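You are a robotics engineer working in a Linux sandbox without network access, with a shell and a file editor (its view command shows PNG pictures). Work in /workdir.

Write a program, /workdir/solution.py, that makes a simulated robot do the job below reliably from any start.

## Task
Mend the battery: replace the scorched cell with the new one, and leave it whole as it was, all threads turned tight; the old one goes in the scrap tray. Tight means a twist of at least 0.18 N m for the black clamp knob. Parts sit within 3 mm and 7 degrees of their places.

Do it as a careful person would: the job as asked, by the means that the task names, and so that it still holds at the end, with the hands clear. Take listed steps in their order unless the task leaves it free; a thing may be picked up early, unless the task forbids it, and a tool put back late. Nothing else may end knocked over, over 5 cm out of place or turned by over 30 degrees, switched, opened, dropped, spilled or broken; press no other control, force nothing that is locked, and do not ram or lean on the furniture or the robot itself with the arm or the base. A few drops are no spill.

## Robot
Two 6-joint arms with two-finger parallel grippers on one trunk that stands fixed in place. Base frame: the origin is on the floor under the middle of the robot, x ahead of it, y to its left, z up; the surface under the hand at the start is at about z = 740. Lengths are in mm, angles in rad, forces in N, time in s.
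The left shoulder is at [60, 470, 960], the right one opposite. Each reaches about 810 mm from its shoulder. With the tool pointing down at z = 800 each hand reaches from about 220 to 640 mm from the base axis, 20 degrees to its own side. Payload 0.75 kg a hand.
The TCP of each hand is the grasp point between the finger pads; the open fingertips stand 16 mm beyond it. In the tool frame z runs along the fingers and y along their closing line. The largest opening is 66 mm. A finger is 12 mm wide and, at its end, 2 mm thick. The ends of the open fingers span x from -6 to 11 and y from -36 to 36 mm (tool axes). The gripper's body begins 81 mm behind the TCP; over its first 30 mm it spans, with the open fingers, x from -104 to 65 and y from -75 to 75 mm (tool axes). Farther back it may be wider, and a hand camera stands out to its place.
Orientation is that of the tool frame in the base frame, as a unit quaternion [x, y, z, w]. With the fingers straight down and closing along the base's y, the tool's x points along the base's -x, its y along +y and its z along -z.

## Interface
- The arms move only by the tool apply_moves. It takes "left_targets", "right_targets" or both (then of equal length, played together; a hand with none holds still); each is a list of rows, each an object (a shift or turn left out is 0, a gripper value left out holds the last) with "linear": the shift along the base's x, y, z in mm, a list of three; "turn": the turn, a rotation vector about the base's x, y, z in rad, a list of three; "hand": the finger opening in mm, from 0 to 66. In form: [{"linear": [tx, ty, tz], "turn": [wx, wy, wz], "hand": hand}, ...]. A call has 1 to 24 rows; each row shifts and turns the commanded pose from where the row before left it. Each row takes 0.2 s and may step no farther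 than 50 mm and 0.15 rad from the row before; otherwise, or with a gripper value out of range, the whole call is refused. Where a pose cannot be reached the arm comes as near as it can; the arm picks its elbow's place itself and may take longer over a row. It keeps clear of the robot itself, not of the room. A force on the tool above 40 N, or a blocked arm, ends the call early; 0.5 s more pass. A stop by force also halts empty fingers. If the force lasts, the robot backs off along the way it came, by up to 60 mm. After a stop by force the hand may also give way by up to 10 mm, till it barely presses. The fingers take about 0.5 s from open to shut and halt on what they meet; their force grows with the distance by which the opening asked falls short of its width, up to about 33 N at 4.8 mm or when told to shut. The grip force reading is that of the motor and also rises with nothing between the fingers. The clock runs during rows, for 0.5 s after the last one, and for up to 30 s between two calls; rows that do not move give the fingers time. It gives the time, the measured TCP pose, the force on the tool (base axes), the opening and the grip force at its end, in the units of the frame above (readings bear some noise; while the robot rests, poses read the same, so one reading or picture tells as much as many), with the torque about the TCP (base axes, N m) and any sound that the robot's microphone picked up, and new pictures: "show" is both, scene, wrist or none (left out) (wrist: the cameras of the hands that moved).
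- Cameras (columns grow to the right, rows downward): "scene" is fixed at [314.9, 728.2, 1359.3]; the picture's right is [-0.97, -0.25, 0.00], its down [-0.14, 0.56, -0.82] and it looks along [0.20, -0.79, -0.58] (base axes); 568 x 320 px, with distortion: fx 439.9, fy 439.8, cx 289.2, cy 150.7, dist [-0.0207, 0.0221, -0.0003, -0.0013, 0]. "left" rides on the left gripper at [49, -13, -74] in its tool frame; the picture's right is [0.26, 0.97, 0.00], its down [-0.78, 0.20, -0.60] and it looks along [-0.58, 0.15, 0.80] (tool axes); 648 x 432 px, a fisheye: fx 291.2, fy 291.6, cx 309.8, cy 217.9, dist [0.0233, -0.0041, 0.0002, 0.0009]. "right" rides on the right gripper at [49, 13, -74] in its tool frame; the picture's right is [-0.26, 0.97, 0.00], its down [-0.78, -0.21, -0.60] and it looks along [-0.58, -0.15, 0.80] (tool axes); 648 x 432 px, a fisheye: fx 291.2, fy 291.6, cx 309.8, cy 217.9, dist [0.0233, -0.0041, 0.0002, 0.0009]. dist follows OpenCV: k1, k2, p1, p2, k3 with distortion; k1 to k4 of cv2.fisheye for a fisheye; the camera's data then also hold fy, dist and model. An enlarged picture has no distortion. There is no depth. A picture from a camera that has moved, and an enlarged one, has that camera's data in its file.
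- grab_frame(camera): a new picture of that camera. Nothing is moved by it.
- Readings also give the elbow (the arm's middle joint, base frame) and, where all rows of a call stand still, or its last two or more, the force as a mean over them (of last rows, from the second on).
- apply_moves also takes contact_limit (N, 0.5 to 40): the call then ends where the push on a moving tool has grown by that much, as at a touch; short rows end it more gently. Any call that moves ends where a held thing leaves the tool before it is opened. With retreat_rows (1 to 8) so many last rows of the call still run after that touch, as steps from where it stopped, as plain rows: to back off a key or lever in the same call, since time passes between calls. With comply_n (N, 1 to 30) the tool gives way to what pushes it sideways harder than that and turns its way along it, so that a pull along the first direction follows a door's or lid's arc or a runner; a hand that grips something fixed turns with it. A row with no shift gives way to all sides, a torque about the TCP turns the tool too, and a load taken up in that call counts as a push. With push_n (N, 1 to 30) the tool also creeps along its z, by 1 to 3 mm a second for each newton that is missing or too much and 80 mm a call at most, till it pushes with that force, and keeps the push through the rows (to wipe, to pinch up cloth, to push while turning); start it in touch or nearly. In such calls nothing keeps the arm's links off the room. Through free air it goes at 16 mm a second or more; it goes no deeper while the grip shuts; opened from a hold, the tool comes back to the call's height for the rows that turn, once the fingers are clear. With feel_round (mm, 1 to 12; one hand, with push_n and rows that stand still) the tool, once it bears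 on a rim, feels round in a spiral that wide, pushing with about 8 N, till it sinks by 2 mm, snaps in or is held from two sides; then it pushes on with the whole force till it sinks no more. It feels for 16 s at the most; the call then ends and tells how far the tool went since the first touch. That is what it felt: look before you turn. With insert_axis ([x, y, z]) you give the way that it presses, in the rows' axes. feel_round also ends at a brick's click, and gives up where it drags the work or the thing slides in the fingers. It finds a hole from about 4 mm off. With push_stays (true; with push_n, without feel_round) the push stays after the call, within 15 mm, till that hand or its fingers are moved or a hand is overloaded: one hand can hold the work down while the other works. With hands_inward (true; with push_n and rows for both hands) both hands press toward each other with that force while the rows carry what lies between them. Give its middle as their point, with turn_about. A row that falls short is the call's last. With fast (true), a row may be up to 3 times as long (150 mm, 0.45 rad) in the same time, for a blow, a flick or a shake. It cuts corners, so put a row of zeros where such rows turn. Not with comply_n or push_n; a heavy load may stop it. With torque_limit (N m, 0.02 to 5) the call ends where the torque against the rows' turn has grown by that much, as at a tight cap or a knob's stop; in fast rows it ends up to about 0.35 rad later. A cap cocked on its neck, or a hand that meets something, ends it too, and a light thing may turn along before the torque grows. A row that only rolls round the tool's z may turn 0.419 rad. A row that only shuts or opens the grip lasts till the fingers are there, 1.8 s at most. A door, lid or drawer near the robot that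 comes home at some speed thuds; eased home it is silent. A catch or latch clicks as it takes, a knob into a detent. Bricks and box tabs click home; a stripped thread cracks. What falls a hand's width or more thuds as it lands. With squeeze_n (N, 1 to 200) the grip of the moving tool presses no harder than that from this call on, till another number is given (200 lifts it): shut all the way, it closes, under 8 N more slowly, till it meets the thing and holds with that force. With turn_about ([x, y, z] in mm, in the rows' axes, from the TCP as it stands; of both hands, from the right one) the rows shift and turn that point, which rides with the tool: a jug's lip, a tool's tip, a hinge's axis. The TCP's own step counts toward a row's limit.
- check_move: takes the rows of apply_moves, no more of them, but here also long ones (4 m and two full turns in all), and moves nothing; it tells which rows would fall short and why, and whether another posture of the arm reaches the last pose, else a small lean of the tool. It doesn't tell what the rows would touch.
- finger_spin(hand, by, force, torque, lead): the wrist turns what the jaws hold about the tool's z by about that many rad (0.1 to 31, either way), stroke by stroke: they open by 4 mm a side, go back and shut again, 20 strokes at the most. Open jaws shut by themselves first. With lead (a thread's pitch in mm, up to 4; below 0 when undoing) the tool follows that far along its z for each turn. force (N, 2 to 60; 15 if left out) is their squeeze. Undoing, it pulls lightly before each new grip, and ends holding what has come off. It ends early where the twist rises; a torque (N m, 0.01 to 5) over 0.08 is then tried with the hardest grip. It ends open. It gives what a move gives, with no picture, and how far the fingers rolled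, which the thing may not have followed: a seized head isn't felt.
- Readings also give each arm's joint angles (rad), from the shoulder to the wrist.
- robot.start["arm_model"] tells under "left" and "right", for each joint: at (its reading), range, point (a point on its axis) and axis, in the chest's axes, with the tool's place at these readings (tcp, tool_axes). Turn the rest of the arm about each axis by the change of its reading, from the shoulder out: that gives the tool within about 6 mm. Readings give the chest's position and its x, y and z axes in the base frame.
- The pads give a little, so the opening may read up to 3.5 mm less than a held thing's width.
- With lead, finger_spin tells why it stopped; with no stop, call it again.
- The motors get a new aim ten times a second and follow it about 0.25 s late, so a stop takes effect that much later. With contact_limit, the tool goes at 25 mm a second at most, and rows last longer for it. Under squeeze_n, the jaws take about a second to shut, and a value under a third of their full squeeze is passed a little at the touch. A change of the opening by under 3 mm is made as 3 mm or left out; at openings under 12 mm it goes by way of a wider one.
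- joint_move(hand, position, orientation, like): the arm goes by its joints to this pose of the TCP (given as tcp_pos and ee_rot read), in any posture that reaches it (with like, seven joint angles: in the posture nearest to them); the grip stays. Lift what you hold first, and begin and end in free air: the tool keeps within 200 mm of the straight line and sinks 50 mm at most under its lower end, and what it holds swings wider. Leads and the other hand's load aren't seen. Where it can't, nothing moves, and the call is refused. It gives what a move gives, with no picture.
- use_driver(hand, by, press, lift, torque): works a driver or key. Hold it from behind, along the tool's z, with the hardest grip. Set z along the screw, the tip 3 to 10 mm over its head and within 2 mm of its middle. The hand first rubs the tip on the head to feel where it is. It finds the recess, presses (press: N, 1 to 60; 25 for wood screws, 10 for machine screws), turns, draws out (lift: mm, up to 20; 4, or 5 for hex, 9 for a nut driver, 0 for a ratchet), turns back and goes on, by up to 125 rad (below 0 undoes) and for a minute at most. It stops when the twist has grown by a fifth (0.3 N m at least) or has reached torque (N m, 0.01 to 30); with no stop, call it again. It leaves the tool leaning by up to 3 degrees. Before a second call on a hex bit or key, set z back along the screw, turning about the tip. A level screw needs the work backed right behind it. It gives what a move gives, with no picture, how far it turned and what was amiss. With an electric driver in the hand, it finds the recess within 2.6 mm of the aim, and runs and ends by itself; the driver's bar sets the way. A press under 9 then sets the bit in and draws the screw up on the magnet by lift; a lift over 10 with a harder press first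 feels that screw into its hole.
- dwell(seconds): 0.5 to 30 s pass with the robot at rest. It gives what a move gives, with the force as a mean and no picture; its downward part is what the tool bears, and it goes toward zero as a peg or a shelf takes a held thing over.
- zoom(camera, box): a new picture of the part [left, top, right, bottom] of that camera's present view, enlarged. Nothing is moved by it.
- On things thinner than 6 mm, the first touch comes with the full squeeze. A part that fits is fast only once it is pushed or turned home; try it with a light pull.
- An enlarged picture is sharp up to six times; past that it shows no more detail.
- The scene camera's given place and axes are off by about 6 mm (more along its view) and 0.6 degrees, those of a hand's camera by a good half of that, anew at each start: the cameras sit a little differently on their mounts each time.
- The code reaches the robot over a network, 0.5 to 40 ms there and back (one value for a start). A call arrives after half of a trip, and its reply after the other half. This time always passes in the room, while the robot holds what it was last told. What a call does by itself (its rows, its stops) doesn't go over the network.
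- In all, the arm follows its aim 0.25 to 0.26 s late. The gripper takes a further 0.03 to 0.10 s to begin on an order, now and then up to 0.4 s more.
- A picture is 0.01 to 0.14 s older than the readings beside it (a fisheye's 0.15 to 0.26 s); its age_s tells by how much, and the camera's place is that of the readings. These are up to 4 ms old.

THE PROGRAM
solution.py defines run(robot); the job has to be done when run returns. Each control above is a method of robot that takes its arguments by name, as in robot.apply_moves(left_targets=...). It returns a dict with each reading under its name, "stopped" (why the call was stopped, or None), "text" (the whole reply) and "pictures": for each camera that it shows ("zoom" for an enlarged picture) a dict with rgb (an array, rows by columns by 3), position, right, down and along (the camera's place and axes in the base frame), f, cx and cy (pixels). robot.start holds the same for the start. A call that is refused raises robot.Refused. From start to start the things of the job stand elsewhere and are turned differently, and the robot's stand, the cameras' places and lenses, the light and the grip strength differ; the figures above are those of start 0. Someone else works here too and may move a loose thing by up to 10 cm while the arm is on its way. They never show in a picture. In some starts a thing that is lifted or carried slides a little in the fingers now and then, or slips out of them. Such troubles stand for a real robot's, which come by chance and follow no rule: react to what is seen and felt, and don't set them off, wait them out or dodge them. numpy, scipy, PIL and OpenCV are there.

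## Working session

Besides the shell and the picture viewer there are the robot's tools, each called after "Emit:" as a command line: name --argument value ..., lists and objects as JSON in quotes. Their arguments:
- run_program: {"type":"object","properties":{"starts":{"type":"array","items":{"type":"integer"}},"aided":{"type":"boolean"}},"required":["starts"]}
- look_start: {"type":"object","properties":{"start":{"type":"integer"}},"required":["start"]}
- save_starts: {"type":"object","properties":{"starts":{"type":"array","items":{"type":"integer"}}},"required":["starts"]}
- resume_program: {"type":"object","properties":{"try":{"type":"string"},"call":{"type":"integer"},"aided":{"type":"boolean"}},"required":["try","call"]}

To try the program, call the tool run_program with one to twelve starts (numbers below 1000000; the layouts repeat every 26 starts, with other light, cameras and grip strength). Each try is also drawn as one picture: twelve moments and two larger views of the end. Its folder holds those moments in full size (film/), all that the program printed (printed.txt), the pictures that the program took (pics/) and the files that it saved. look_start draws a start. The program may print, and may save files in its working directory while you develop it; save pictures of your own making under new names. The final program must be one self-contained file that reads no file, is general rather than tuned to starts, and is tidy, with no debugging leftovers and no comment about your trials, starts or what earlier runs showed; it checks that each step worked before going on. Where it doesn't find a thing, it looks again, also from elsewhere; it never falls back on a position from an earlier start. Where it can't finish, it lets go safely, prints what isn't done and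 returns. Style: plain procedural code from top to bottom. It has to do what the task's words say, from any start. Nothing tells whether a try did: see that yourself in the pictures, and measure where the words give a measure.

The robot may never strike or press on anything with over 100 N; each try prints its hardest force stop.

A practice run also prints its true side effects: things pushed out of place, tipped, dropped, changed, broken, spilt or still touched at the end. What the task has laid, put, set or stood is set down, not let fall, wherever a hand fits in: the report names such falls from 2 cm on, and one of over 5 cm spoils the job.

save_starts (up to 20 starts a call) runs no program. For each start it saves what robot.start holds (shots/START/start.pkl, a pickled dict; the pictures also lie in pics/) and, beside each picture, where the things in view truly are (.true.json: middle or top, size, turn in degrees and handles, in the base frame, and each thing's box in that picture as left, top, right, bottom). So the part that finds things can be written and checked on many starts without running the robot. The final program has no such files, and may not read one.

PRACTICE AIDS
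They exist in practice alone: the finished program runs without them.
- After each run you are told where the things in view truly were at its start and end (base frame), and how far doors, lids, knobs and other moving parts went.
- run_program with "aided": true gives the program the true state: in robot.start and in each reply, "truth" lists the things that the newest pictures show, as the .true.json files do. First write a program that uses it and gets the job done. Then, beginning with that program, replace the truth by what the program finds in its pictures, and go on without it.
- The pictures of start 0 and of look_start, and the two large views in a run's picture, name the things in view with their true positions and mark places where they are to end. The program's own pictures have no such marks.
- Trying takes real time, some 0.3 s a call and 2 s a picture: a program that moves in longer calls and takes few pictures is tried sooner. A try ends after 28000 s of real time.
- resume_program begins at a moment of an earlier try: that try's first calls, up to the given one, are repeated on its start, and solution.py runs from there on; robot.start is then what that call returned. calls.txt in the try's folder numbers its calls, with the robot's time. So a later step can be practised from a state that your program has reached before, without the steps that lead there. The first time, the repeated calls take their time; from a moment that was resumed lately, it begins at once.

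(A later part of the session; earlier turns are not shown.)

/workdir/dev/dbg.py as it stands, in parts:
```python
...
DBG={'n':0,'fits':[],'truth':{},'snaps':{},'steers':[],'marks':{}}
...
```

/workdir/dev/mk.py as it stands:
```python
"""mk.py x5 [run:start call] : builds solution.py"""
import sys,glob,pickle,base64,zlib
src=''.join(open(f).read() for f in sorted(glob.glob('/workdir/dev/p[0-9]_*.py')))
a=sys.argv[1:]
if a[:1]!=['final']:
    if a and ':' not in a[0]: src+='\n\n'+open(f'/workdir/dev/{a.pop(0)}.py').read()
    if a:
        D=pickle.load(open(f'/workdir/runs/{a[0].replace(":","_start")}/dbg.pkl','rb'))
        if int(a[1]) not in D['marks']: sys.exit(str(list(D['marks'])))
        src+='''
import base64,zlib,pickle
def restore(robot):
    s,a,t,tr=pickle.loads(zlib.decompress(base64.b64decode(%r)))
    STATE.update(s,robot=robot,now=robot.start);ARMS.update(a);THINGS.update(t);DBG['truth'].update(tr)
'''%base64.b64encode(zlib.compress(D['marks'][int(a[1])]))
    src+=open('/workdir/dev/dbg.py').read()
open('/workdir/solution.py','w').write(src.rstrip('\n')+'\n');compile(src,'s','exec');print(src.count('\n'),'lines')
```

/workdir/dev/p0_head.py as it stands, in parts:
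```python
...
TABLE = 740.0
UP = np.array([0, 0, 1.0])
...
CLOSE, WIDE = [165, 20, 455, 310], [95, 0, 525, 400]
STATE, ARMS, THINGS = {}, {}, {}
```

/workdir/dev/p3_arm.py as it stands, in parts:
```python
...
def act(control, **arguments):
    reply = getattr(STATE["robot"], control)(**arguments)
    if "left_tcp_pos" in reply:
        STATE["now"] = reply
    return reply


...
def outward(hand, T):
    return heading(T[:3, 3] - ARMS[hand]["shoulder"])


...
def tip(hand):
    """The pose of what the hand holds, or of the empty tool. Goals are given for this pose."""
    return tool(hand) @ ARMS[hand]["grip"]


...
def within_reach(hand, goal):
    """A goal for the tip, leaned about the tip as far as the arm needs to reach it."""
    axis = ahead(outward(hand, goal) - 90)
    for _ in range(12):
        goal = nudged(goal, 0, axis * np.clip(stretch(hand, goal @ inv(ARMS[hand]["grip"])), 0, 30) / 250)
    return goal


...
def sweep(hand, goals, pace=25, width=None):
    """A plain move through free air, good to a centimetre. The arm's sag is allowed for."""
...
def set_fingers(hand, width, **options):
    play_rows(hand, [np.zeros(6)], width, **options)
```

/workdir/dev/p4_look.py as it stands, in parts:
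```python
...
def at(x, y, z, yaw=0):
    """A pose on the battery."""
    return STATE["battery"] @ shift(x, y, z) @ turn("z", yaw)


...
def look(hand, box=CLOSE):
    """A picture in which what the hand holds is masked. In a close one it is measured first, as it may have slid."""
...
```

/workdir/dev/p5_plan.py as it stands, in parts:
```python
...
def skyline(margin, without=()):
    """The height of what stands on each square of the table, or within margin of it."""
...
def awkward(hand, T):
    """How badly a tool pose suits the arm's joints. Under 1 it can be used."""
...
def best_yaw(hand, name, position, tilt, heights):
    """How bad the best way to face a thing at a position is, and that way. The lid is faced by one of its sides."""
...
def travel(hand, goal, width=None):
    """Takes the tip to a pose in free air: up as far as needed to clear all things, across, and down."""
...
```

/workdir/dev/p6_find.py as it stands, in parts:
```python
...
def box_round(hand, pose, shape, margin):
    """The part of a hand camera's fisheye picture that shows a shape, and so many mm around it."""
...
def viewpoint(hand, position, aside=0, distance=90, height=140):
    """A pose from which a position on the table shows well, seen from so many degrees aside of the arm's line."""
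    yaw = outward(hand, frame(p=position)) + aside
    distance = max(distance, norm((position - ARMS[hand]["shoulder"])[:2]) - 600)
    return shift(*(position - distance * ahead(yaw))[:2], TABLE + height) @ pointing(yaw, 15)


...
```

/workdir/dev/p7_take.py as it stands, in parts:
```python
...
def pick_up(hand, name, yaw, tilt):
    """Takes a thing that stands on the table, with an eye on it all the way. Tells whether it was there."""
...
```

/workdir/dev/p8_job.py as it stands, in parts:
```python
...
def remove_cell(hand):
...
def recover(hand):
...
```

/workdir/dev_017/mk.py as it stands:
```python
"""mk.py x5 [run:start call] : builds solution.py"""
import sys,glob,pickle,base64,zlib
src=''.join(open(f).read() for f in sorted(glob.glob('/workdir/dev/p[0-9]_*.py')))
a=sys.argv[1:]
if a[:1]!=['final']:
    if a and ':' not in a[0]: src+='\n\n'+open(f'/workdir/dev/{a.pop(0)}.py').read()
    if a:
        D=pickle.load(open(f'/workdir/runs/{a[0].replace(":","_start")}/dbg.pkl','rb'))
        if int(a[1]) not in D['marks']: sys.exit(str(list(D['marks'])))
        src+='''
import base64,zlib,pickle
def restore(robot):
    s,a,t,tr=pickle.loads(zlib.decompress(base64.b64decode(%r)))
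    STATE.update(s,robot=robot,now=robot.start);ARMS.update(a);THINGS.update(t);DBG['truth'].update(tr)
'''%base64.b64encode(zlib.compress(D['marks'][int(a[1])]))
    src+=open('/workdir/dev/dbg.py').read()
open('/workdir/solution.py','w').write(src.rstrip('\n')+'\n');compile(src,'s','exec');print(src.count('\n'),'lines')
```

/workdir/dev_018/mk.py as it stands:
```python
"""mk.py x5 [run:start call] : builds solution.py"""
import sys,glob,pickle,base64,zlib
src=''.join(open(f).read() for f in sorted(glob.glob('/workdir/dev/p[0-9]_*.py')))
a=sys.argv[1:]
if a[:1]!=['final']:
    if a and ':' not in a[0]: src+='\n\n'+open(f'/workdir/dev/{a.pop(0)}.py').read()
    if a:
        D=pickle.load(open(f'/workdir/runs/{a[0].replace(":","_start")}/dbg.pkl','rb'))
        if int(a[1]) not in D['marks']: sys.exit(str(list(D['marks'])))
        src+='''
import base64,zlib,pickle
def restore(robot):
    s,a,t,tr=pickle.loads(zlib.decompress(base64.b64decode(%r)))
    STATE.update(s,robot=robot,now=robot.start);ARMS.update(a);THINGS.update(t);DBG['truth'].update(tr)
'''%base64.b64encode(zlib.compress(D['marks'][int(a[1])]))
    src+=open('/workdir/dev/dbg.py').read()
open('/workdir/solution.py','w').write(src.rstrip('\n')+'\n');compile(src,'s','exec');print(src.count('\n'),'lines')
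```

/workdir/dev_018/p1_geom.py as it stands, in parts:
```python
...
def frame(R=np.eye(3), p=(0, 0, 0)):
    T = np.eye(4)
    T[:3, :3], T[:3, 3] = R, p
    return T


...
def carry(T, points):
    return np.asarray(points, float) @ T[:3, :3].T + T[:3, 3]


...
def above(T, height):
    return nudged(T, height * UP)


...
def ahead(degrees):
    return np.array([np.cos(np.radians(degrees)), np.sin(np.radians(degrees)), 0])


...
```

View /workdir/pics/m.png

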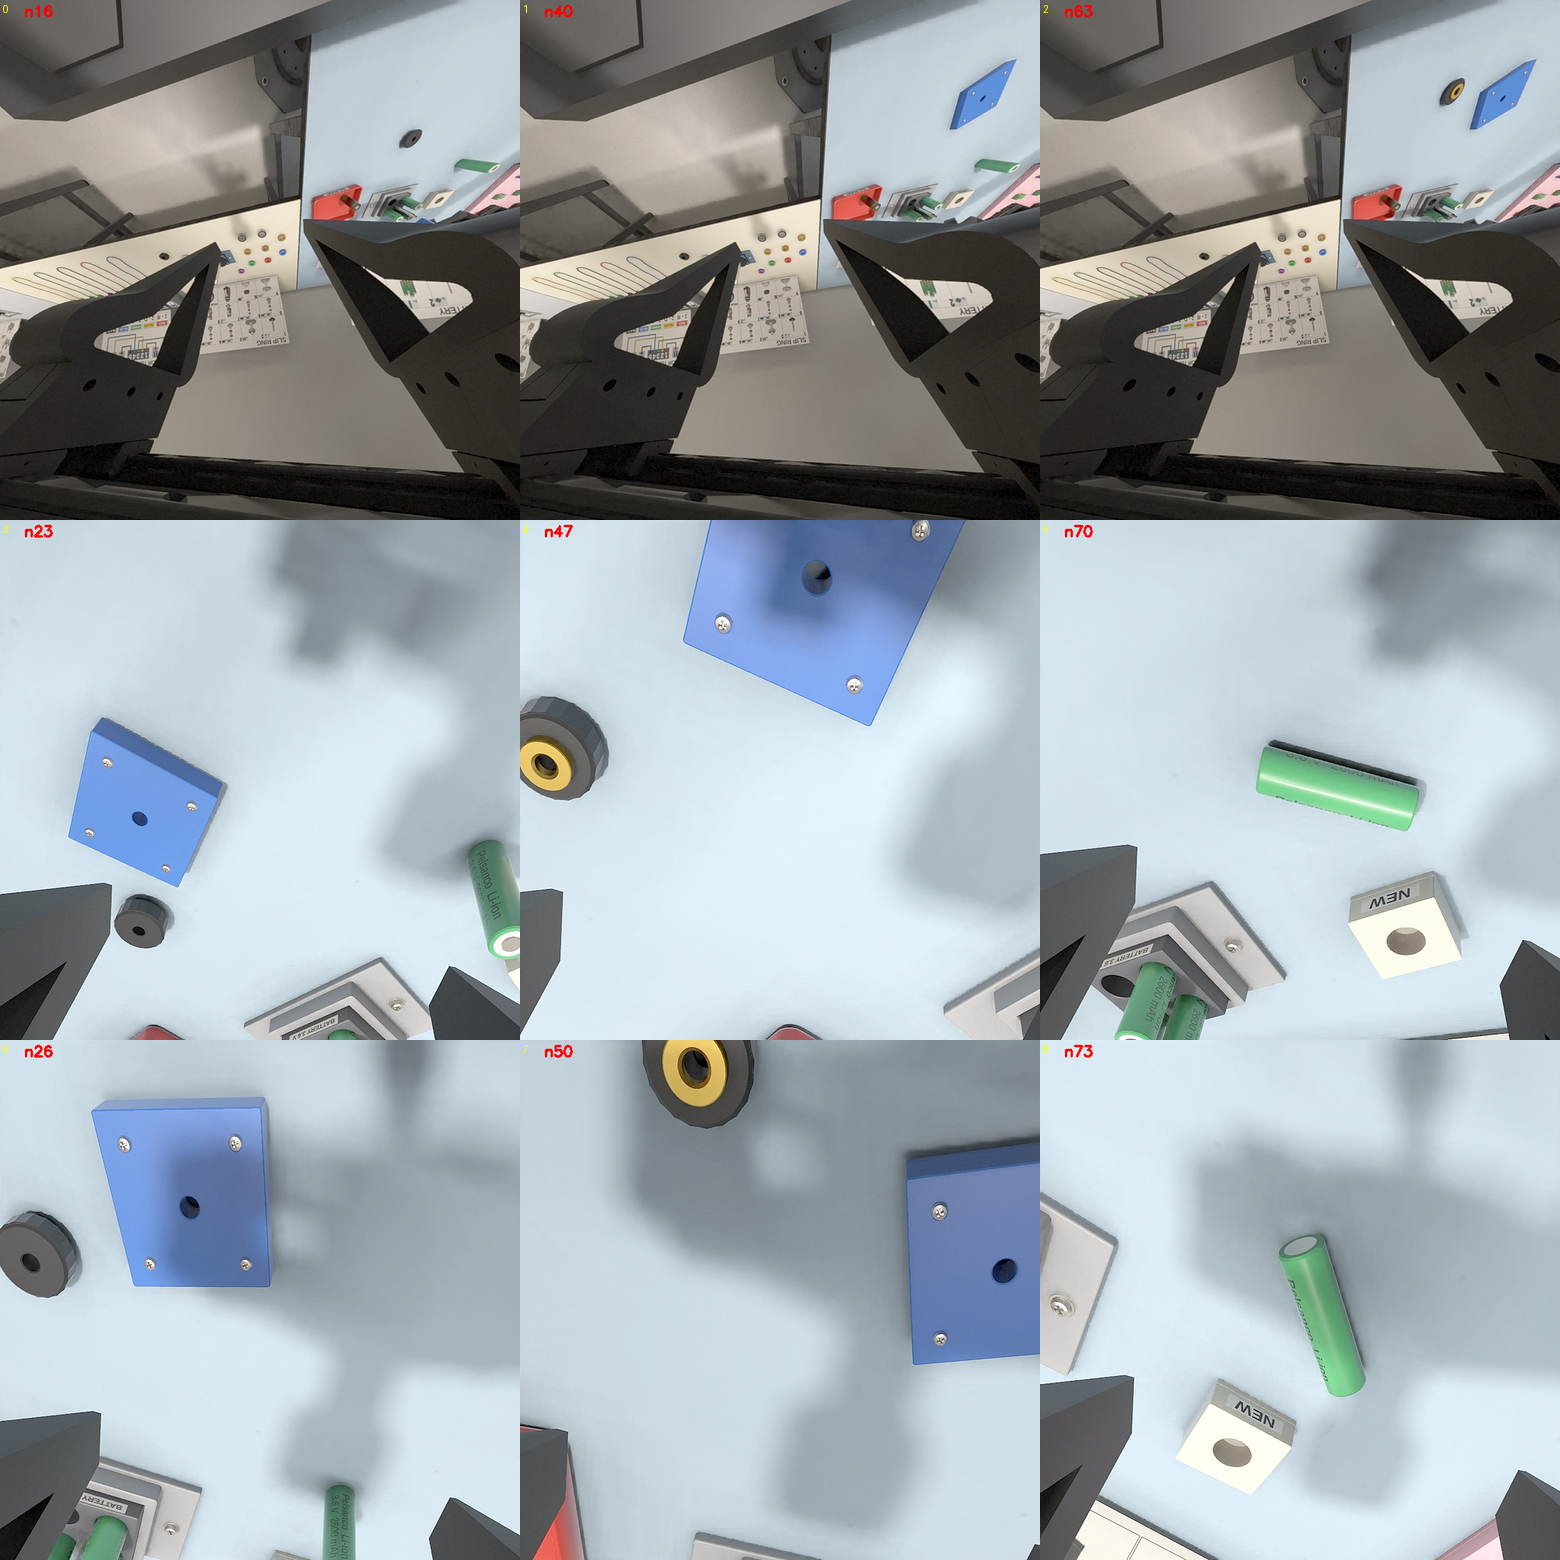

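```bash
cd /workdir/dev && cat > x7.py <<'E'
_job=run
TRUE={'knob':'black clamp knob','lid':'blue contact lid','old cell':'scorched cell','new cell':'new cell'}
def drop(h,rng,z):
    name=ARMS[h]['holds'];c=at(0,0,0)[:3,3]
    r=rng.uniform(*{'knob':(6,45),'lid':(6,55)}.get(name,(25,70)));a=outward(h,at(0,0,0))+180+rng.uniform(-110,110)
    p=c+r*ahead(a)
    sweep(h,[above(tip(h),max(TABLE+z-tip(h)[2,3],1)),frame(tip(h)[:3,:3],p+z*UP)])
    set_fingers(h,66);ARMS[h].update(holds=None,grip=np.eye(4))
    sweep(h,[above(tip(h),40)])
    act('dwell',seconds=3);act('grab_frame',camera='scene');act('grab_frame',camera=h)
    for aside in (0,50,-50):
        t=DBG['truth'][TRUE[name]];q=np.array(t['centre'],float)
        if q[2]<700 or norm(q-c)>350: q=c
        v=viewpoint(h,q,aside,70,165)
        if awkward(h,within_reach(h,v))>1.2: continue
        travel(h,v,66);look(h,WIDE)
        t=DBG['truth'][TRUE[name]];q=np.array(t['centre'],float)
        s={'knob':14,'lid':30}.get(name,26)
        look(h,box_round(h,frame(p=q),[('box',0,0,(s,s),-s/2,s/2)],15));print('!! view',name.replace(' ','_'),DBG['n'],round(r),carry(inv(at(0,0,0)),q),t.get('size'))
def run(robot):
    global put_aside,scrap_cell
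    rng=np.random.default_rng(int(abs(robot.start['left_tcp_pos'][0])*1000))
    put_aside=lambda h,*a: drop(h,rng,rng.uniform(103,122))
    def scrap_cell(h):
        try:
            remove_cell(h);drop(h,rng,rng.uniform(98,115))
        except RuntimeError as e: print('!! no old',e);recover(h)
        pos,hs=THINGS['new cell']['pose'][:3,3],skyline(8,['new cell'])
        b,yaw=best_yaw(h,'new cell',pos,0,hs)
        if b<1 and pick_up(h,'new cell',yaw,0): drop(h,rng,rng.uniform(98,115))
        raise KeyError('end')
    _job(robot)
E
cd .. && python3 dev/mk.py x7
```

```text
1603 lines
```

Emit:
run_program --starts '[0,1,3,5,9,14,17,23,27,46]' --aided true

```text
start 0: the program ran to its end; ended at 271 s after 186 calls; force stops 0; side effects: pk scorched was dropped, not set down; picture: runs/022_start0/film.png
truly, at the start (base frame, mm): green cell middle [534.0, 169.0, 782.0], turned -90.0 degrees; green cell middle [506.0, 169.0, 782.0], turned -90.0 degrees; new cell middle [604.0, 181.0, 772.0], turned 6.0 degrees; blue contact lid middle [520.0, 155.0, 817.0], turned -90.0 degrees; black clamp knob middle [520.0, 155.0, 832.0], turned -90.0 degrees; scorched cell middle [506.0, 141.0, 782.0], turned -90.0 degrees; scrap top [464.0, -9.0, 744.0], turned -70.0 degrees; scrap tray middle [464.0, -9.0, 754.0], turned -70.0 degrees; cell stand middle [540.0, 295.0, 750.0], turned -90.0 degrees; battery case middle [520.0, 155.0, 790.0], turned -90.0 degrees; blue blade fuse middle [518.0, 476.0, 758.0], turned -90.0 degrees; brass contact ring middle [570.0, -170.0, 744.0], turned -90.0 degrees; ball bearing middle [535.0, -235.0, 745.0], turned -90.0 degrees; green terminal plug middle [570.0, 476.0, 757.0], turned -90.0 degrees;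 green terminal plug middle [570.0, 528.0, 757.0], turned 90.0 degrees; orange terminal plug middle [626.0, 476.0, 757.0], turned -90.0 degrees
truly, at the end (base frame, mm): green cell middle [534.0, 169.0, 782.0], turned -91.0 degrees; green cell middle [534.0, 141.0, 782.0], turned -89.0 degrees; green cell middle [506.0, 169.0, 782.0], turned -89.0 degrees; new cell middle [604.0, 181.0, 772.0], turned 6.0 degrees; blue contact lid middle [409.0, 139.0, 747.0], turned -88.0 degrees; black clamp knob middle [469.0, 363.0, 754.0], turned -37.0 degrees; scorched cell middle [552.0, 232.0, 753.0], turned 142.0 degrees; scrap top [464.0, -9.0, 744.0], turned -70.0 degrees; cell stand middle [540.0, 295.0, 750.0], turned -90.0 degrees; battery case middle [520.0, 155.0, 790.0], turned -90.0 degrees; green terminal plug middle [570.0, 476.0, 757.0], turned -90.0 degrees; orange terminal plug middle [626.0, 476.0, 757.0], turned -90.0 degrees; slotted pad middle [570.0, 528.0, 747.0], turned -90.0 degrees; black relay middle [626.0, 528.0, 762.0], turned 90.0 degrees; leaflet middle [767.0, 128.0, 873.0], turned -93.0 degrees; black relay middle [626.0, 580.0, 762.0], turned -90.0 degrees

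start 1: the program ran to its end; ended at 321 s after 223 calls; force stops 0; side effects: pk scorched was dropped, not set down; picture: runs/022_start1/film.png
truly, at the start (base frame, mm): green cell middle [484.0, 69.0, 782.0], turned -90.0 degrees; green cell middle [456.0, 69.0, 782.0], turned -90.0 degrees; new cell middle [426.0, 220.0, 772.0], turned -28.0 degrees; blue contact lid middle [470.0, 55.0, 817.0], turned -90.0 degrees; black clamp knob middle [470.0, 55.0, 832.0], turned -90.0 degrees; scorched cell middle [456.0, 41.0, 782.0], turned -90.0 degrees; scrap top [396.0, -99.0, 744.0], turned -107.0 degrees; scrap tray middle [396.0, -99.0, 754.0], turned -107.0 degrees; battery case middle [470.0, 55.0, 790.0], turned -90.0 degrees; brass contact ring middle [520.0, -270.0, 744.0], turned -90.0 degrees; cell stand middle [490.0, 195.0, 750.0], turned -90.0 degrees; ball bearing middle [485.0, -335.0, 745.0], turned -90.0 degrees; leaflet middle [661.0, 72.0, 873.0], turned -97.0 degrees; blue spacer middle [595.0, -270.0, 744.0], turned -90.0 degrees; brass contact ring middle [555.0, -335.0, 744.0], turned -90.0 degrees; blue blade fuse middle [468.0, 376.0, 758.0], turned -90.0 degrees
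truly, at the end (base frame, mm): green cell middle [484.0, 69.0, 782.0], turned -89.0 degrees; green cell middle [484.0, 41.0, 782.0], turned -89.0 degrees; green cell middle [456.0, 69.0, 782.0], turned -90.0 degrees; new cell middle [452.0, 184.0, 749.0], turned -173.0 degrees; blue contact lid middle [364.0, 158.0, 747.0], turned 120.0 degrees; black clamp knob middle [393.0, 67.0, 748.0], turned -3.0 degrees; scorched cell middle [400.0, 90.0, 749.0], turned -124.0 degrees; scrap top [396.0, -99.0, 744.0], turned -107.0 degrees; cell stand middle [490.0, 195.0, 750.0], turned -90.0 degrees; blue blade fuse middle [468.0, 376.0, 758.0], turned -90.0 degrees; green terminal plug middle [520.0, 376.0, 757.0], turned -90.0 degrees; red blade fuse middle [468.0, 428.0, 758.0], turned -90.0 degrees; orange terminal plug middle [576.0, 376.0, 757.0], turned -90.0 degrees; green terminal plug middle [520.0, 428.0, 757.0], turned 90.0 degrees; slotted pad middle [520.0, 428.0, 747.0], turned -90.0 degrees; black relay middle [576.0, 428.0, 762.0], turned 90.0 degrees

start 3: the program ran to its end; ended at 298 s after 205 calls; force stops 0; side effects: pk scorched was dropped, not set down; picture: runs/022_start3/film.png
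truly, at the start (base frame, mm): green cell middle [484.0, 119.0, 782.0], turned -90.0 degrees; green cell middle [456.0, 119.0, 782.0], turned -90.0 degrees; new cell middle [311.0, 48.0, 772.0], turned -125.0 degrees; blue contact lid middle [470.0, 105.0, 817.0], turned -90.0 degrees; black clamp knob middle [470.0, 105.0, 832.0], turned -90.0 degrees; scorched cell middle [456.0, 91.0, 782.0], turned -90.0 degrees; scrap top [448.0, -64.0, 744.0], turned -96.0 degrees; scrap tray middle [448.0, -64.0, 754.0], turned -96.0 degrees; battery case middle [470.0, 105.0, 790.0], turned -90.0 degrees; brass contact ring middle [520.0, -220.0, 744.0], turned -90.0 degrees; ball bearing middle [485.0, -285.0, 745.0], turned -90.0 degrees; cell stand middle [490.0, 245.0, 750.0], turned -90.0 degrees; blue spacer middle [595.0, -220.0, 744.0], turned -90.0 degrees; brass contact ring middle [555.0, -285.0, 744.0], turned -90.0 degrees; ball bearing middle [485.0, -355.0, 745.0], turned -90.0 degrees; red spacer middle [625.0, -285.0, 744.0], turned -90.0 degrees
truly, at the end (base frame, mm): green cell middle [485.0, 119.0, 782.0], turned -90.0 degrees; green cell middle [484.0, 91.0, 782.0], turned -90.0 degrees; green cell middle [457.0, 119.0, 782.0], turned -90.0 degrees; new cell middle [410.0, 158.0, 749.0], turned 146.0 degrees; blue contact lid middle [339.0, 170.0, 747.0], turned -157.0 degrees; black clamp knob middle [411.0, 106.0, 748.0], turned -13.0 degrees; scorched cell middle [387.0, 156.0, 749.0], turned 146.0 degrees; scrap top [448.0, -64.0, 744.0], turned -96.0 degrees; cell stand middle [490.0, 245.0, 750.0], turned -90.0 degrees; battery case middle [470.0, 105.0, 790.0], turned -90.0 degrees; blue blade fuse middle [468.0, 426.0, 758.0], turned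 -90.0 degrees; green terminal plug middle [520.0, 426.0, 757.0], turned -90.0 degrees; orange terminal plug middle [576.0, 426.0, 757.0], turned -90.0 degrees; slotted pad middle [520.0, 478.0, 747.0], turned -90.0 degrees; scrap tray middle [448.0, -64.0, 754.0], turned -96.0 degrees; ball bearing middle [485.0, -355.0, 745.0], turned -90.0 degrees

start 5: the program ran to its end; ended at 277 s after 185 calls; force stops 3, the hardest at 43 N; side effects: none; picture: runs/022_start5/film.png
truly, at the start (base frame, mm): green cell middle [484.0, -109.0, 782.0], turned -90.0 degrees; green cell middle [456.0, -81.0, 782.0], turned -90.0 degrees; new cell middle [397.0, 61.0, 772.0], turned -177.0 degrees; blue contact lid middle [470.0, -95.0, 817.0], turned -90.0 degrees; black clamp knob middle [470.0, -95.0, 832.0], turned -90.0 degrees; scorched cell middle [456.0, -109.0, 782.0], turned -90.0 degrees; cell stand middle [490.0, 45.0, 750.0], turned -90.0 degrees; battery case middle [470.0, -95.0, 790.0], turned -90.0 degrees; brass contact ring middle [520.0, -420.0, 744.0], turned -90.0 degrees; green terminal plug middle [520.0, 226.0, 757.0], turned -90.0 degrees; ball bearing middle [485.0, -485.0, 745.0], turned -90.0 degrees; blue spacer middle [595.0, -420.0, 744.0], turned -90.0 degrees; green terminal plug middle [520.0, 278.0, 757.0], turned 90.0 degrees; orange terminal plug middle [576.0, 226.0, 757.0], turned -90.0 degrees; brass contact ring middle [555.0, -485.0, 744.0], turned -90.0 degrees; slotted pad middle [520.0, 278.0, 747.0], turned -90.0 degrees
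truly, at the end (base frame, mm): green cell middle [484.0, -107.0, 792.0], turned -89.0 degrees; green cell middle [456.0, -80.0, 785.0], turned -94.0 degrees; new cell middle [397.0, 61.0, 772.0], turned -177.0 degrees; blue contact lid middle [470.0, -84.0, 822.0], turned -90.0 degrees; black clamp knob middle [481.0, -318.0, 754.0], turned 22.0 degrees; scorched cell middle [456.0, -107.0, 792.0], turned -93.0 degrees; scrap top [596.0, -100.0, 744.0], turned 85.0 degrees; battery case middle [470.0, -92.0, 796.0], turned -90.0 degrees; scrap tray middle [596.0, -100.0, 754.0], turned 85.0 degrees; cell stand middle [490.0, 45.0, 750.0], turned -90.0 degrees; leaflet middle [791.0, -61.0, 873.0], turned -97.0 degrees; yellow blade fuse middle [468.0, 330.0, 758.0], turned -90.0 degrees; red blade fuse middle [468.0, 278.0, 758.0], turned -90.0 degrees; blue blade fuse middle [468.0, 226.0, 758.0], turned -90.0 degrees; green terminal plug middle [520.0, 226.0, 757.0], turned -90.0 degrees; green terminal plug middle [520.0, 330.0, 757.0], turned -90.0 degrees

start 9: the program ran to its end; ended at 266 s after 178 calls; force stops 0; side effects: pk scorched was dropped, not set down; picture: runs/022_start9/film.png
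truly, at the start (base frame, mm): green cell middle [534.0, 119.0, 782.0], turned -90.0 degrees; green cell middle [534.0, 91.0, 782.0], turned -90.0 degrees; green cell middle [506.0, 119.0, 782.0], turned -90.0 degrees; new cell middle [629.0, 153.0, 772.0], turned 155.0 degrees; blue contact lid middle [520.0, 105.0, 817.0], turned -90.0 degrees; black clamp knob middle [520.0, 105.0, 832.0], turned -90.0 degrees; scorched cell middle [506.0, 91.0, 782.0], turned -90.0 degrees; scrap top [590.0, -62.0, 744.0], turned -70.0 degrees; cell stand middle [540.0, 245.0, 750.0], turned -90.0 degrees; blue blade fuse middle [518.0, 426.0, 758.0], turned -90.0 degrees; battery case middle [520.0, 105.0, 790.0], turned -90.0 degrees; green terminal plug middle [570.0, 426.0, 757.0], turned -90.0 degrees; red blade fuse middle [518.0, 478.0, 758.0], turned -90.0 degrees; scrap tray middle [590.0, -62.0, 754.0], turned -70.0 degrees; orange terminal plug middle [626.0, 426.0, 757.0], turned -90.0 degrees; slotted pad middle [570.0, 478.0, 747.0], turned -90.0 degrees
truly, at the end (base frame, mm): green cell middle [534.0, 120.0, 782.0], turned -91.0 degrees; green cell middle [534.0, 92.0, 782.0], turned -89.0 degrees; green cell middle [506.0, 119.0, 782.0], turned -91.0 degrees; new cell middle [629.0, 153.0, 772.0], turned 155.0 degrees; blue contact lid middle [416.0, 195.0, 747.0], turned -142.0 degrees; black clamp knob middle [412.0, 117.0, 748.0], turned -15.0 degrees; scorched cell middle [641.0, 32.0, 749.0], turned 107.0 degrees; scrap top [590.0, -62.0, 744.0], turned -70.0 degrees; battery case middle [520.0, 105.0, 790.0], turned -90.0 degrees; leaflet middle [812.0, 123.0, 873.0], turned -98.0 degrees; cell stand middle [540.0, 245.0, 750.0], turned -90.0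 degrees; scrap tray middle [590.0, -62.0, 754.0], turned -70.0 degrees; orange terminal plug middle [626.0, 426.0, 757.0], turned -90.0 degrees; green terminal plug middle [570.0, 426.0, 757.0], turned -90.0 degrees; black relay middle [626.0, 478.0, 762.0], turned 90.0 degrees; ball bearing middle [535.0, -355.0, 745.0], turned -90.0 degrees

start 14: the program ran to its end; ended at 280 s after 192 calls; force stops 0; side effects: pk scorched was dropped, not set down; picture: runs/022_start14/film.png
truly, at the start (base frame, mm): green cell middle [484.0, 69.0, 782.0], turned -90.0 degrees; green cell middle [484.0, 41.0, 782.0], turned -90.0 degrees; green cell middle [456.0, 69.0, 782.0], turned -90.0 degrees; new cell middle [579.0, 0.0, 772.0], turned -39.0 degrees; blue contact lid middle [470.0, 55.0, 817.0], turned -90.0 degrees; black clamp knob middle [470.0, 55.0, 832.0], turned -90.0 degrees; scorched cell middle [456.0, 41.0, 782.0], turned -90.0 degrees; scrap top [532.0, -107.0, 744.0], turned -75.0 degrees; cell stand middle [490.0, 195.0, 750.0], turned -90.0 degrees; battery case middle [470.0, 55.0, 790.0], turned -90.0 degrees; blue blade fuse middle [468.0, 376.0, 758.0], turned -90.0 degrees; scrap tray middle [532.0, -107.0, 754.0], turned -75.0 degrees; green terminal plug middle [520.0, 376.0, 757.0], turned -90.0 degrees; red blade fuse middle [468.0, 428.0, 758.0], turned -90.0 degrees; brass contact ring middle [520.0, -270.0, 744.0], turned -90.0 degrees; orange terminal plug middle [576.0, 376.0, 757.0], turned -90.0 degrees
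truly, at the end (base frame, mm): green cell middle [484.0, 69.0, 782.0], turned -89.0 degrees; green cell middle [484.0, 41.0, 782.0], turned -92.0 degrees; green cell middle [456.0, 69.0, 782.0], turned -89.0 degrees; new cell middle [579.0, 0.0, 772.0], turned -39.0 degrees; blue contact lid middle [577.0, 117.0, 747.0], turned -93.0 degrees; black clamp knob middle [627.0, 201.0, 748.0], turned -67.0 degrees; scorched cell middle [345.0, 74.0, 749.0], turned -53.0 degrees; scrap top [532.0, -107.0, 744.0], turned -75.0 degrees; battery case middle [470.0, 55.0, 790.0], turned -90.0 degrees; cell stand middle [490.0, 195.0, 750.0], turned -90.0 degrees; green terminal plug middle [520.0, 376.0, 757.0], turned -90.0 degrees; ball bearing middle [485.0, -335.0, 745.0], turned -90.0 degrees; scrap tray middle [532.0, -107.0, 754.0], turned -75.0 degrees; ball bearing middle [485.0, -405.0, 745.0], turned -90.0 degrees; orange terminal plug middle [576.0, 376.0, 757.0], turned -90.0 degrees; green terminal plug middle [520.0, 428.0, 757.0], turned 90.0 degrees

start 17: the program ran to its end; ended at 258 s after 168 calls; force stops 0; side effects: pk knob on the floor; pk scorched was dropped, not set down; picture: runs/022_start17/film.png
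truly, at the start (base frame, mm): green cell middle [484.0, 119.0, 782.0], turned -90.0 degrees; green cell middle [484.0, 91.0, 782.0], turned -90.0 degrees; green cell middle [456.0, 119.0, 782.0], turned -90.0 degrees; new cell middle [408.0, 189.0, 772.0], turned -63.0 degrees; blue contact lid middle [470.0, 105.0, 817.0], turned -90.0 degrees; black clamp knob middle [470.0, 105.0, 832.0], turned -90.0 degrees; scorched cell middle [456.0, 91.0, 782.0], turned -90.0 degrees; scrap top [455.0, -49.0, 744.0], turned -112.0 degrees; scrap tray middle [455.0, -49.0, 754.0], turned -112.0 degrees; brass contact ring middle [520.0, -220.0, 744.0], turned -90.0 degrees; ball bearing middle [485.0, -285.0, 745.0], turned -90.0 degrees; blue spacer middle [595.0, -220.0, 744.0], turned -90.0 degrees; brass contact ring middle [555.0, -285.0, 744.0], turned -90.0 degrees; battery case middle [470.0, 105.0, 790.0], turned -90.0 degrees; ball bearing middle [485.0, -355.0, 745.0], turned -90.0 degrees; red spacer middle [625.0, -285.0, 744.0], turned -90.0 degrees
truly, at the end (base frame, mm): green cell middle [484.0, 120.0, 782.0], turned -90.0 degrees; green cell middle [484.0, 91.0, 782.0], turned -90.0 degrees; green cell middle [456.0, 119.0, 782.0], turned -89.0 degrees; new cell middle [332.0, 230.0, 749.0], turned 36.0 degrees; blue contact lid middle [423.0, 172.0, 751.0], turned -166.0 degrees; scorched cell middle [390.0, 86.0, 749.0], turned -90.0 degrees; scrap top [455.0, -49.0, 744.0], turned -112.0 degrees; battery case middle [470.0, 105.0, 790.0], turned -90.0 degrees; cell stand middle [490.0, 245.0, 750.0], turned -90.0 degrees; blue blade fuse middle [468.0, 426.0, 758.0], turned -90.0 degrees; scrap tray middle [455.0, -49.0, 754.0], turned -112.0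 degrees; leaflet middle [686.0, 122.0, 873.0], turned -79.0 degrees; green terminal plug middle [520.0, 426.0, 757.0], turned -90.0 degrees; orange terminal plug middle [576.0, 426.0, 757.0], turned -90.0 degrees; red blade fuse middle [468.0, 478.0, 758.0], turned -90.0 degrees; green terminal plug middle [520.0, 478.0, 757.0], turned 90.0 degrees

start 23: the program ran to its end; ended at 287 s after 191 calls; force stops 0; side effects: pk scorched was dropped, not set down; picture: runs/022_start23/film.png
truly, at the start (base frame, mm): green cell middle [534.0, 169.0, 782.0], turned -90.0 degrees; green cell middle [506.0, 169.0, 782.0], turned -90.0 degrees; new cell middle [440.0, 401.0, 772.0], turned -148.0 degrees; blue contact lid middle [520.0, 155.0, 817.0], turned -90.0 degrees; black clamp knob middle [520.0, 155.0, 832.0], turned -90.0 degrees; scorched cell middle [506.0, 141.0, 782.0], turned -90.0 degrees; scrap top [520.0, 6.0, 744.0], turned -88.0 degrees; scrap tray middle [520.0, 6.0, 754.0], turned -88.0 degrees; battery case middle [520.0, 155.0, 790.0], turned -90.0 degrees; brass contact ring middle [570.0, -170.0, 744.0], turned -90.0 degrees; ball bearing middle [535.0, -235.0, 745.0], turned -90.0 degrees; cell stand middle [540.0, 295.0, 750.0], turned -90.0 degrees; blue spacer middle [645.0, -170.0, 744.0], turned -90.0 degrees; ball bearing middle [535.0, -305.0, 745.0], turned -90.0 degrees; blue blade fuse middle [518.0, 476.0, 758.0], turned -90.0 degrees; green terminal plug middle [570.0, 476.0, 757.0], turned -90.0 degrees
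truly, at the end (base frame, mm): green cell middle [534.0, 169.0, 782.0], turned -89.0 degrees; green cell middle [534.0, 141.0, 782.0], turned -90.0 degrees; green cell middle [506.0, 169.0, 782.0], turned -90.0 degrees; new cell middle [73.0, 195.0, 55.0], turned -158.0 degrees; blue contact lid middle [516.0, 257.0, 755.0], turned 91.0 degrees; black clamp knob middle [549.0, 268.0, 748.0], turned 113.0 degrees; scorched cell middle [449.0, 146.0, 749.0], turned -89.0 degrees; scrap top [520.0, 6.0, 744.0], turned -88.0 degrees; battery case middle [520.0, 155.0, 790.0], turned -90.0 degrees; cell stand middle [541.0, 312.0, 750.0], turned -116.0 degrees; scrap tray middle [520.0, 6.0, 754.0], turned -88.0 degrees; blue blade fuse middle [518.0, 476.0, 758.0], turned -90.0 degrees; green terminal plug middle [570.0, 476.0, 757.0], turned -90.0 degrees; leaflet middle [795.0, 143.0, 873.0], turned -101.0 degrees; orange terminal plug middle [626.0, 476.0, 757.0], turned -90.0 degrees; red blade fuse middle [518.0, 528.0, 758.0], turned -90.0 degrees

start 27: the program ran to its end; ended at 338 s after 233 calls; force stops 0; side effects: pk scorched was dropped, not set down; picture: runs/022_start27/film.png
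truly, at the start (base frame, mm): green cell middle [484.0, 69.0, 782.0], turned -90.0 degrees; green cell middle [484.0, 41.0, 782.0], turned -90.0 degrees; green cell middle [456.0, 69.0, 782.0], turned -90.0 degrees; new cell middle [426.0, 220.0, 772.0], turned -28.0 degrees; blue contact lid middle [470.0, 55.0, 817.0], turned -90.0 degrees; black clamp knob middle [470.0, 55.0, 832.0], turned -90.0 degrees; scorched cell middle [456.0, 41.0, 782.0], turned -90.0 degrees; scrap top [396.0, -99.0, 744.0], turned -107.0 degrees; blue blade fuse middle [468.0, 376.0, 758.0], turned -90.0 degrees; cell stand middle [490.0, 195.0, 750.0], turned -90.0 degrees; green terminal plug middle [520.0, 376.0, 757.0], turned -90.0 degrees; red blade fuse middle [468.0, 428.0, 758.0], turned -90.0 degrees; green terminal plug middle [520.0, 428.0, 757.0], turned 90.0 degrees; orange terminal plug middle [576.0, 376.0, 757.0], turned -90.0 degrees; slotted pad middle [520.0, 428.0, 747.0], turned -90.0 degrees; black relay middle [576.0, 428.0, 762.0], turned 90.0 degrees
truly, at the end (base frame, mm): green cell middle [484.0, 69.0, 782.0], turned -89.0 degrees; green cell middle [485.0, 41.0, 782.0], turned -89.0 degrees; green cell middle [456.0, 69.0, 782.0], turned -90.0 degrees; new cell middle [392.0, 22.0, 749.0], turned 83.0 degrees; blue contact lid middle [543.0, 157.0, 747.0], turned -7.0 degrees; black clamp knob middle [532.0, 40.0, 748.0], turned -31.0 degrees; scorched cell middle [516.0, -79.0, 749.0], turned -43.0 degrees; scrap top [393.0, -103.0, 744.0], turned -110.0 degrees; battery case middle [470.0, 55.0, 790.0], turned -90.0 degrees; cell stand middle [489.0, 198.0, 750.0], turned -87.0 degrees; scrap tray middle [393.0, -103.0, 754.0], turned -110.0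 degrees; leaflet middle [661.0, 72.0, 873.0], turned -97.0 degrees; blue blade fuse middle [468.0, 376.0, 758.0], turned -90.0 degrees; green terminal plug middle [520.0, 376.0, 757.0], turned -90.0 degrees; ball bearing middle [485.0, -335.0, 745.0], turned -90.0 degrees; ball bearing middle [485.0, -405.0, 745.0], turned -90.0 degrees

start 46: the program ran to its end; ended at 281 s after 188 calls; force stops 0; side effects: pk scorched was dropped, not set down; picture: runs/022_start46/film.png
truly, at the start (base frame, mm): green cell middle [484.0, 91.0, 782.0], turned -90.0 degrees; green cell middle [456.0, 119.0, 782.0], turned -90.0 degrees; new cell middle [414.0, 4.0, 772.0], turned -174.0 degrees; blue contact lid middle [470.0, 105.0, 817.0], turned -90.0 degrees; black clamp knob middle [470.0, 105.0, 832.0], turned -90.0 degrees; scorched cell middle [456.0, 91.0, 782.0], turned -90.0 degrees; scrap top [347.0, 117.0, 744.0], turned 69.0 degrees; scrap tray middle [347.0, 117.0, 754.0], turned 69.0 degrees; battery case middle [470.0, 105.0, 790.0], turned -90.0 degrees; cell stand middle [490.0, 245.0, 750.0], turned -90.0 degrees; brass contact ring middle [520.0, -220.0, 744.0], turned -90.0 degrees; blue blade fuse middle [468.0, 426.0, 758.0], turned -90.0 degrees; ball bearing middle [485.0, -285.0, 745.0], turned -90.0 degrees; green terminal plug middle [520.0, 426.0, 757.0], turned -90.0 degrees; red blade fuse middle [468.0, 478.0, 758.0], turned -90.0 degrees; blue spacer middle [595.0, -220.0, 744.0], turned -90.0 degrees
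truly, at the end (base frame, mm): green cell middle [485.0, 119.0, 782.0], turned -90.0 degrees; green cell middle [484.0, 91.0, 782.0], turned -90.0 degrees; green cell middle [456.0, 119.0, 782.0], turned -90.0 degrees; new cell middle [415.0, 134.0, 749.0], turned 15.0 degrees; blue contact lid middle [409.0, 45.0, 750.0], turned -166.0 degrees; black clamp knob middle [310.0, 89.0, 752.0], turned 92.0 degrees; scorched cell middle [478.0, 252.0, 769.0], turned 3.0 degrees; scrap top [331.0, 119.0, 744.0], turned 76.0 degrees; cell stand middle [490.0, 246.0, 750.0], turned -90.0 degrees; battery case middle [470.0, 105.0, 790.0], turned -90.0 degrees; scrap tray middle [331.0, 119.0, 754.0], turned 76.0 degrees; blue blade fuse middle [468.0, 426.0, 758.0], turned -90.0 degrees; green terminal plug middle [520.0, 426.0, 757.0], turned -90.0 degrees; orange terminal plug middle [576.0, 426.0, 757.0], turned -90.0 degrees; red blade fuse middle [468.0, 478.0, 758.0], turned -90.0 degrees; green terminal plug middle [520.0, 478.0, 757.0], turned 90.0 degrees
```

```bash
cd /workdir && W=200 dev/lg 022:5 '>> remove_lid' 60 'XXX'; grep -E 'fingers|offsets' runs/022_start5/printed.txt | sed 's/  */ /g' | cut -c1-140 | grep -E 'offsets| 0\.[89]' | head -20
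```

```text
>> remove_lid ['right'] call 126 t 188.2 real 451
 travel [66] 126+1 -> [-2.4 -1.1 136.6] ax [0.1 -0. ] yaw -0.1 F [-9.0, -8.3, -0.5] Mz -0.08 w 65.9 lead [-2 -6 -25 2 6 -4]
 fit 128 69 battery 0.84 [0.64 -0.12 -0.6 ] [0.08 -0.29 -0.02]
 sight_battery [] 127+1 -> [-2.3 -0.8 137.2] ax [-0.1 -0.1] yaw -0.1 F [-9.0, -8.3, -0.5] Mz -0.08 w 65.9 lead [-2 -6 -25 2 6 -4]
 error [-0.94 1.23 -0.84] [-0.65 -0.13 -0.08] grip [0. 0. 0.] [0. 0.]
 st 129 - [2.3 -1. -25.2] [-0. -0.2 0.1] > [0.2 4.5 -2.7] lead [2 -3 -5 2 -3 -4] slack [2 15 8] Fz 3.8
 st 130 - [0.2 4.5 -2.7] [0.1 0.6 0.5] > [1. 6.4 0.6] lead [14 -2 -8 10 -4 4] slack [6 15 8] Fz 4.9
 st 131 T [0.9 6.4 0.6] [0.5 0.3 0.6] > [-0.4 5.2 1.5] lead [23 -8 -19 17 -4 -7] slack [6 15 -2] Fz 1.8
 st 132 - [-0.4 5.2 1.5] [0. -0.2 0.5] > [-2. 3.4 -2.4] lead [30 -6 -20 16 -2 0] slack [6 15 -6] Fz 3.5
 st 133 - [-2. 3.4 -2.4] [0. -0. 0.4] > [-1.2 3.3 -1.8] lead [36 -24 1 16 -8 0] slack [6 2 8] Fz 3.4
 st 134 - [-1.2 3.3 -1.8] [0. -0.2 0.8] > [0. 3.7 -0.1] lead [42 -28 3 18 -11 1] slack [6 2 8] Fz 2.6
 st 135 - [0. 3.7 -0.1] [0.1 -0.4 1. ] > [0.1 3.3 -0.1] lead [46 -27 3 21 -10 2] slack [6 6 8] Fz 3.3
 st 136 - [0.1 3.3 -0.1] [0.3 -0.4 1.3] > [0.8 1.9 -0.4] lead [49 -27 4 22 -15 4] slack [6 10 4] Fz 2.1
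 go_exactly [2, 3] 128+8 -> [0.7 -1.9 112.4] ax [-0.3 -0.7] yaw -1.3 F [0.5, -8.3, 2.1] Mz 0.05 w 65.9 lead [49 -27 4 22 -15 4]
 fit 137 70 battery 0.63 [0.21 0.42 0.4 ] [-0.11 0.13 -0.02]
 sight_battery [] 136+1 -> [0.3 -2.6 112. ] ax [-0.1 -0.6] yaw -1.2 F [0.5, -8.3, 2.1] Mz 0.05 w 65.9 lead [49 -27 4 22 -15 4]
 error [-1.39 0.59 -1.24] [-0.53 -0.26 -0.06] grip [0. 0. 0.] [0. 0.]
 st 138 T [1.5 2.1 -8. ] [0.4 -0.5 1.2] > [2.1 2.5 -0.9] lead [51 -20 5 34 -27 -3] slack [6 15 8] Fz 2.8
 st 139 - [2.1 2.5 -0.9] [0.4 -0.5 -0.2] > [0.1 3.4 -0.2] lead [58 -18 -13 32 -22 0] slack [6 15 -8] Fz 2.2
 st 140 - [0.1 3.4 -0.2] [0.2 -1.1 -0. ] > [-1. 3.3 -0.5] lead [63 -20 -7 34 -24 5] slack [6 15 -8] Fz 2.9
 st 141 - [-1. 3.3 -0.5] [0.3 -1. -0. ] > [-1.2 3. -0.7] lead [69 -25 -7 32 -18 5] slack [6 12 -6] Fz 2.2
 st 142 - [-1.2 3. -0.7] [0.2 -1. 0.3] > [-0.8 1.5 -1.7] lead [72 -31 -2 32 -22 4] slack [6 11 -8] Fz 1.5
 st 143 T [-0.8 1.5 -1.7] [0.2 -1.3 0.5] > [-0.4 0.2 -2.9] lead [70 -54 19 38 -33 -2] slack [6 -2 8] Fz 1.1
 st 144 - [-0.4 0.2 -2.9] [0.3 0. -0.4] > [-0.2 0.3 -1.8] lead [71 -48 15 37 -30 -2] slack [6 4 8] Fz 1.0
 go_exactly [1.2, 2] 137+7 -> [0.4 -0. 105.8] ax [0.5 -0. ] yaw 0.4 F [9.4, -2.9, 1.0] Mz -0.03 w 65.9 lead [71 -48 15 37 -30 -2]
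 st 145 - [-0.2 0.3 -15.8] [0.3 0.3 -0.4] > [0.2 0.6 -10.6] lead [72 -14 7 35 -33 1] slack [6 15 8] Fz 13.5
 st 146 T [0.2 0.6 -10.6] [0.3 1.6 -0.4] > [-1.4 0.5 -9.7] lead [69 6 -14 44 -29 6] slack [6 15 8] Fz 14.5
 st 147 - [-1.4 0.5 -9.7] [0.3 1. -0. ] > [-2.3 0.6 -9.7] lead [70 20 -18 44 -38 8] slack [6 15 3] Fz 20.0
 st 148 - [-2.3 0.6 -9.7] [0.3 1. -0. ] > [-3.4 0.3 -9.4] lead [71 16 19 43 -66 9] slack [6 15 8] Fz 29.3
 # 149 apply_moves stopped in row 6 (right hand): the force on the tool passed its limit at 40 N (the readings are from after the stop); the commanded pose is now the measured one []
!! Trouble: the right arm was stopped: stopped in row 6 (right hand): the force on the tool passed its limit at 40 N (the readings are from after the stop); the commanded pose is now the measured one
>> recover ['right'] call 149 t 219.6 real 526
 st 150 T [0. 0. 40.] [0. 0. 0.] > [-2.4 0.6 3.7] lead [0 -31 9 5 -4 -3] slack [0 -15 -8] Fz -3.3
 rise [40] 149+1 -> [4.6 2.8 136.1] ax [0.8 0.7] yaw 0.4 F [1.2, 0.5, -3.3] Mz -0.07 w 65.9 lead [0 -31 9 5 -4 -3]
>> remove_lid ['right'] call 150 t 222.3 real 530
 travel [66] 150+2 -> [1.6 -0.7 133.5] ax [-0. -0.1] yaw 0.1 F [4.1, 3.1, 0.2] Mz 0.03 w 65.9 lead [2 -26 3 1 -4 3]
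 fit 153 71 battery 0.62 [0.8 -0.24 -0.65] [-0.32 0.53 0.03]
 sight_battery [] 152+1 -> [-0.5 -1.2 134.1] ax [0.5 0.2] yaw 0.0 F [4.1, 3.1, 0.2] Mz 0.03 w 65.9 lead [2 -26 3 1 -4 3]
 error [-3.41 0.03 -0.6 ] [-0.2 -0.78 -0.1 ] grip [0. 0. 0.] [0. 0.]
 st 154 - [1.2 0.6 -22.1] [0.2 0.5 -0. ] > [1.3 -0.3 6.1] lead [5 -14 6 0 -9 5] slack [5 15 8] Fz 1.4
 st 155 T [1.3 -0.3 6.1] [0.2 1.2 0.3] > [-0.4 -2.4 0.9] lead [-1 -15 -11 -2 -2 -2] slack [-1 15 -7] Fz 0.1
 st 156 - [-0.4 -2.4 0.9] [-0.5 0.1 -0.4] > [-0.9 0.1 -0.2] lead [-5 -20 -4 -2 -7 -7] slack [-5 10 -8] Fz -1.0
 go_exactly [2, 3] 153+3 -> [0.8 0.5 112.2] ax [-0.4 0.3] yaw 0.4 F [-8.3, -6.7, -1.0] Mz -0.07 w 65.9 lead [-5 -20 -4 -2 -7 -7]
 fit 157 72 battery 0.62 [-0.57 0.3 -0.1 ] [-0.28 0.28 -0.08]
 sight_battery [] 156+1 -> [0.8 -0.3 112.3] ax [-0.1 0.6] yaw 0.5 F [-8.3, -6.7, -1.0] Mz -0.07 w 65.9 lead [-5 -20 -4 -2 -7 -7]
 error [-3.37 -0.82 -0.49] [0.09 -1.06 -0.03] grip [0. 0. 0.] [0. 0.]
 st 158 - [-0.4 0.8 -8.3] [-0.5 0.3 -0.5] > [1.7 0.5 2.2] lead [6 -25 2 -2 -5 5] slack [6 4 8] Fz 0.5
 st 159 - [1.7 0.5 2.2] [-0.5 0.5 -0.4] > [-0.5 -0.9 -1.6] lead [4 -11 -16 -1 0 3] slack [4 15 -8] Fz 0.6
 go_exactly [1.2, 2] 157+2 -> [-0.2 1. 105.6] ax [0.1 0.7] yaw 0.4 F [-9.1, -7.3, 0.6] Mz 0.03 w 65.9 lead [4 -11 -16 -1 0 3]
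 st 160 T [-0.5 -0.9 -15.6] [-0.4 0.6 -0.4] > [-2.4 0.3 -11.1] lead [5 6 7 -7 -10 11] slack [5 15 8] Fz 11.5
 st 161 - [-2.4 0.3 -11.1] [0. 0.9 -0.4] > [-3.6 0.2 -10.2] lead [6 18 18 -7 -15 13] slack [6 15 8] Fz 20.3
 st 162 T [-3.6 0.2 -10.2] [0.1 2. -0.3] > [-4.1 0. -9.9] lead [6 36 2 -5 -2 12] slack [6 15 8] Fz 22.1
 st 163 T [-4.1 0. -9.9] [0. 1.6 -0. ] > [-4.5 -0.2 -9.8] lead [6 46 15 -7 -4 9] slack [6 15 8] Fz 26.5
 st 164 - [-4.5 -0.2 -9.8] [-0.1 1.2 0.2] > [-4.9 -0.5 -9.1] lead [-5 39 43 -9 -22 1] slack [-5 15 8] Fz 33.3
 st 165 T [-4.9 -0.5 -9.1] [-0.2 1.5 0.1] > [-4.9 -0.6 -8.7] lead [-3 53 46 -17 -7 3] slack [-3 15 8] Fz 37.8
 st 166 T [-4.9 -0.6 -8.7] [-0.2 1.6 -0. ] > [-7.6 -6.1 -6.6] lead [-11 58 59 -25 11 0] slack [-6 15 8] Fz 31.2
 st 167 T [-7.6 -6. -6.6] [-0.5 2. -0. ] > [-7.3 -6.9 -6. ] lead [-19 60 74 -35 25 -4] slack [-6 15 8] Fz 35.0
 # 168 apply_moves stopped in row 5 (right hand): the force on the tool passed its limit at 43 N (the readings are from after the stop); the commanded pose is now the measured one []
!! Trouble: the right arm was stopped: stopped in row 5 (right hand): the force on the tool passed its limit at 43 N (the readings are from after the stop); the commanded pose is now the measured one
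>> recover ['right'] call 168 t 248.5 real 577
 fit 1 1 fingers 0.94 [-4.57 5.24 3.08] [ 0.05 -0.03 -0.08]
 fit 1 2 fingers 0.95 [-2.26 5.85 -0.12] [ 0.05 -0.03 -0.08]
 fit 1 3 fingers 0.95 [ 0.04 6.46 -3.33] [ 0.05 -0.03 -0.08]
 fit 4 10 fingers 0.99 [-4.54 2.65 7.02] [-0.09 -0.02 0.17]
 fit 4 11 fingers 0.99 [-2.22 2.05 3.75] [-0.1 -0.02 0.18]
 fit 4 12 fingers 0.99 [0.09 1.44 0.54] [-0.1 -0.01 0.18]
 fit 4 13 fingers 0.85 [ 1.49 0.47 -0.05] [ 0.04 -0.02 -0.02]
 battery [464.1 -99.85 740. ] -2.5 offsets [-0. 0.01 0.03 1.35 -1.25 0.11]
 battery [459.19 -83.05 740. ] 2.4 offsets [-0. -0.1 -0.33 2.85 0.73 0.74]
 battery [460.53 -84.52 740. ] 1.9 offsets [ 0. -0.11 -0.33 2.87 0.76 1.2 ]
 battery [462.17 -87.53 740. ] 1.2 offsets [ 0. -0.09 -0.33 2.7 0.9 1.96]
 battery [462.44 -88.12 740. ] 1.1 offsets [ 0. -0.09 -0.29 2.61 0.91 2.08]
```

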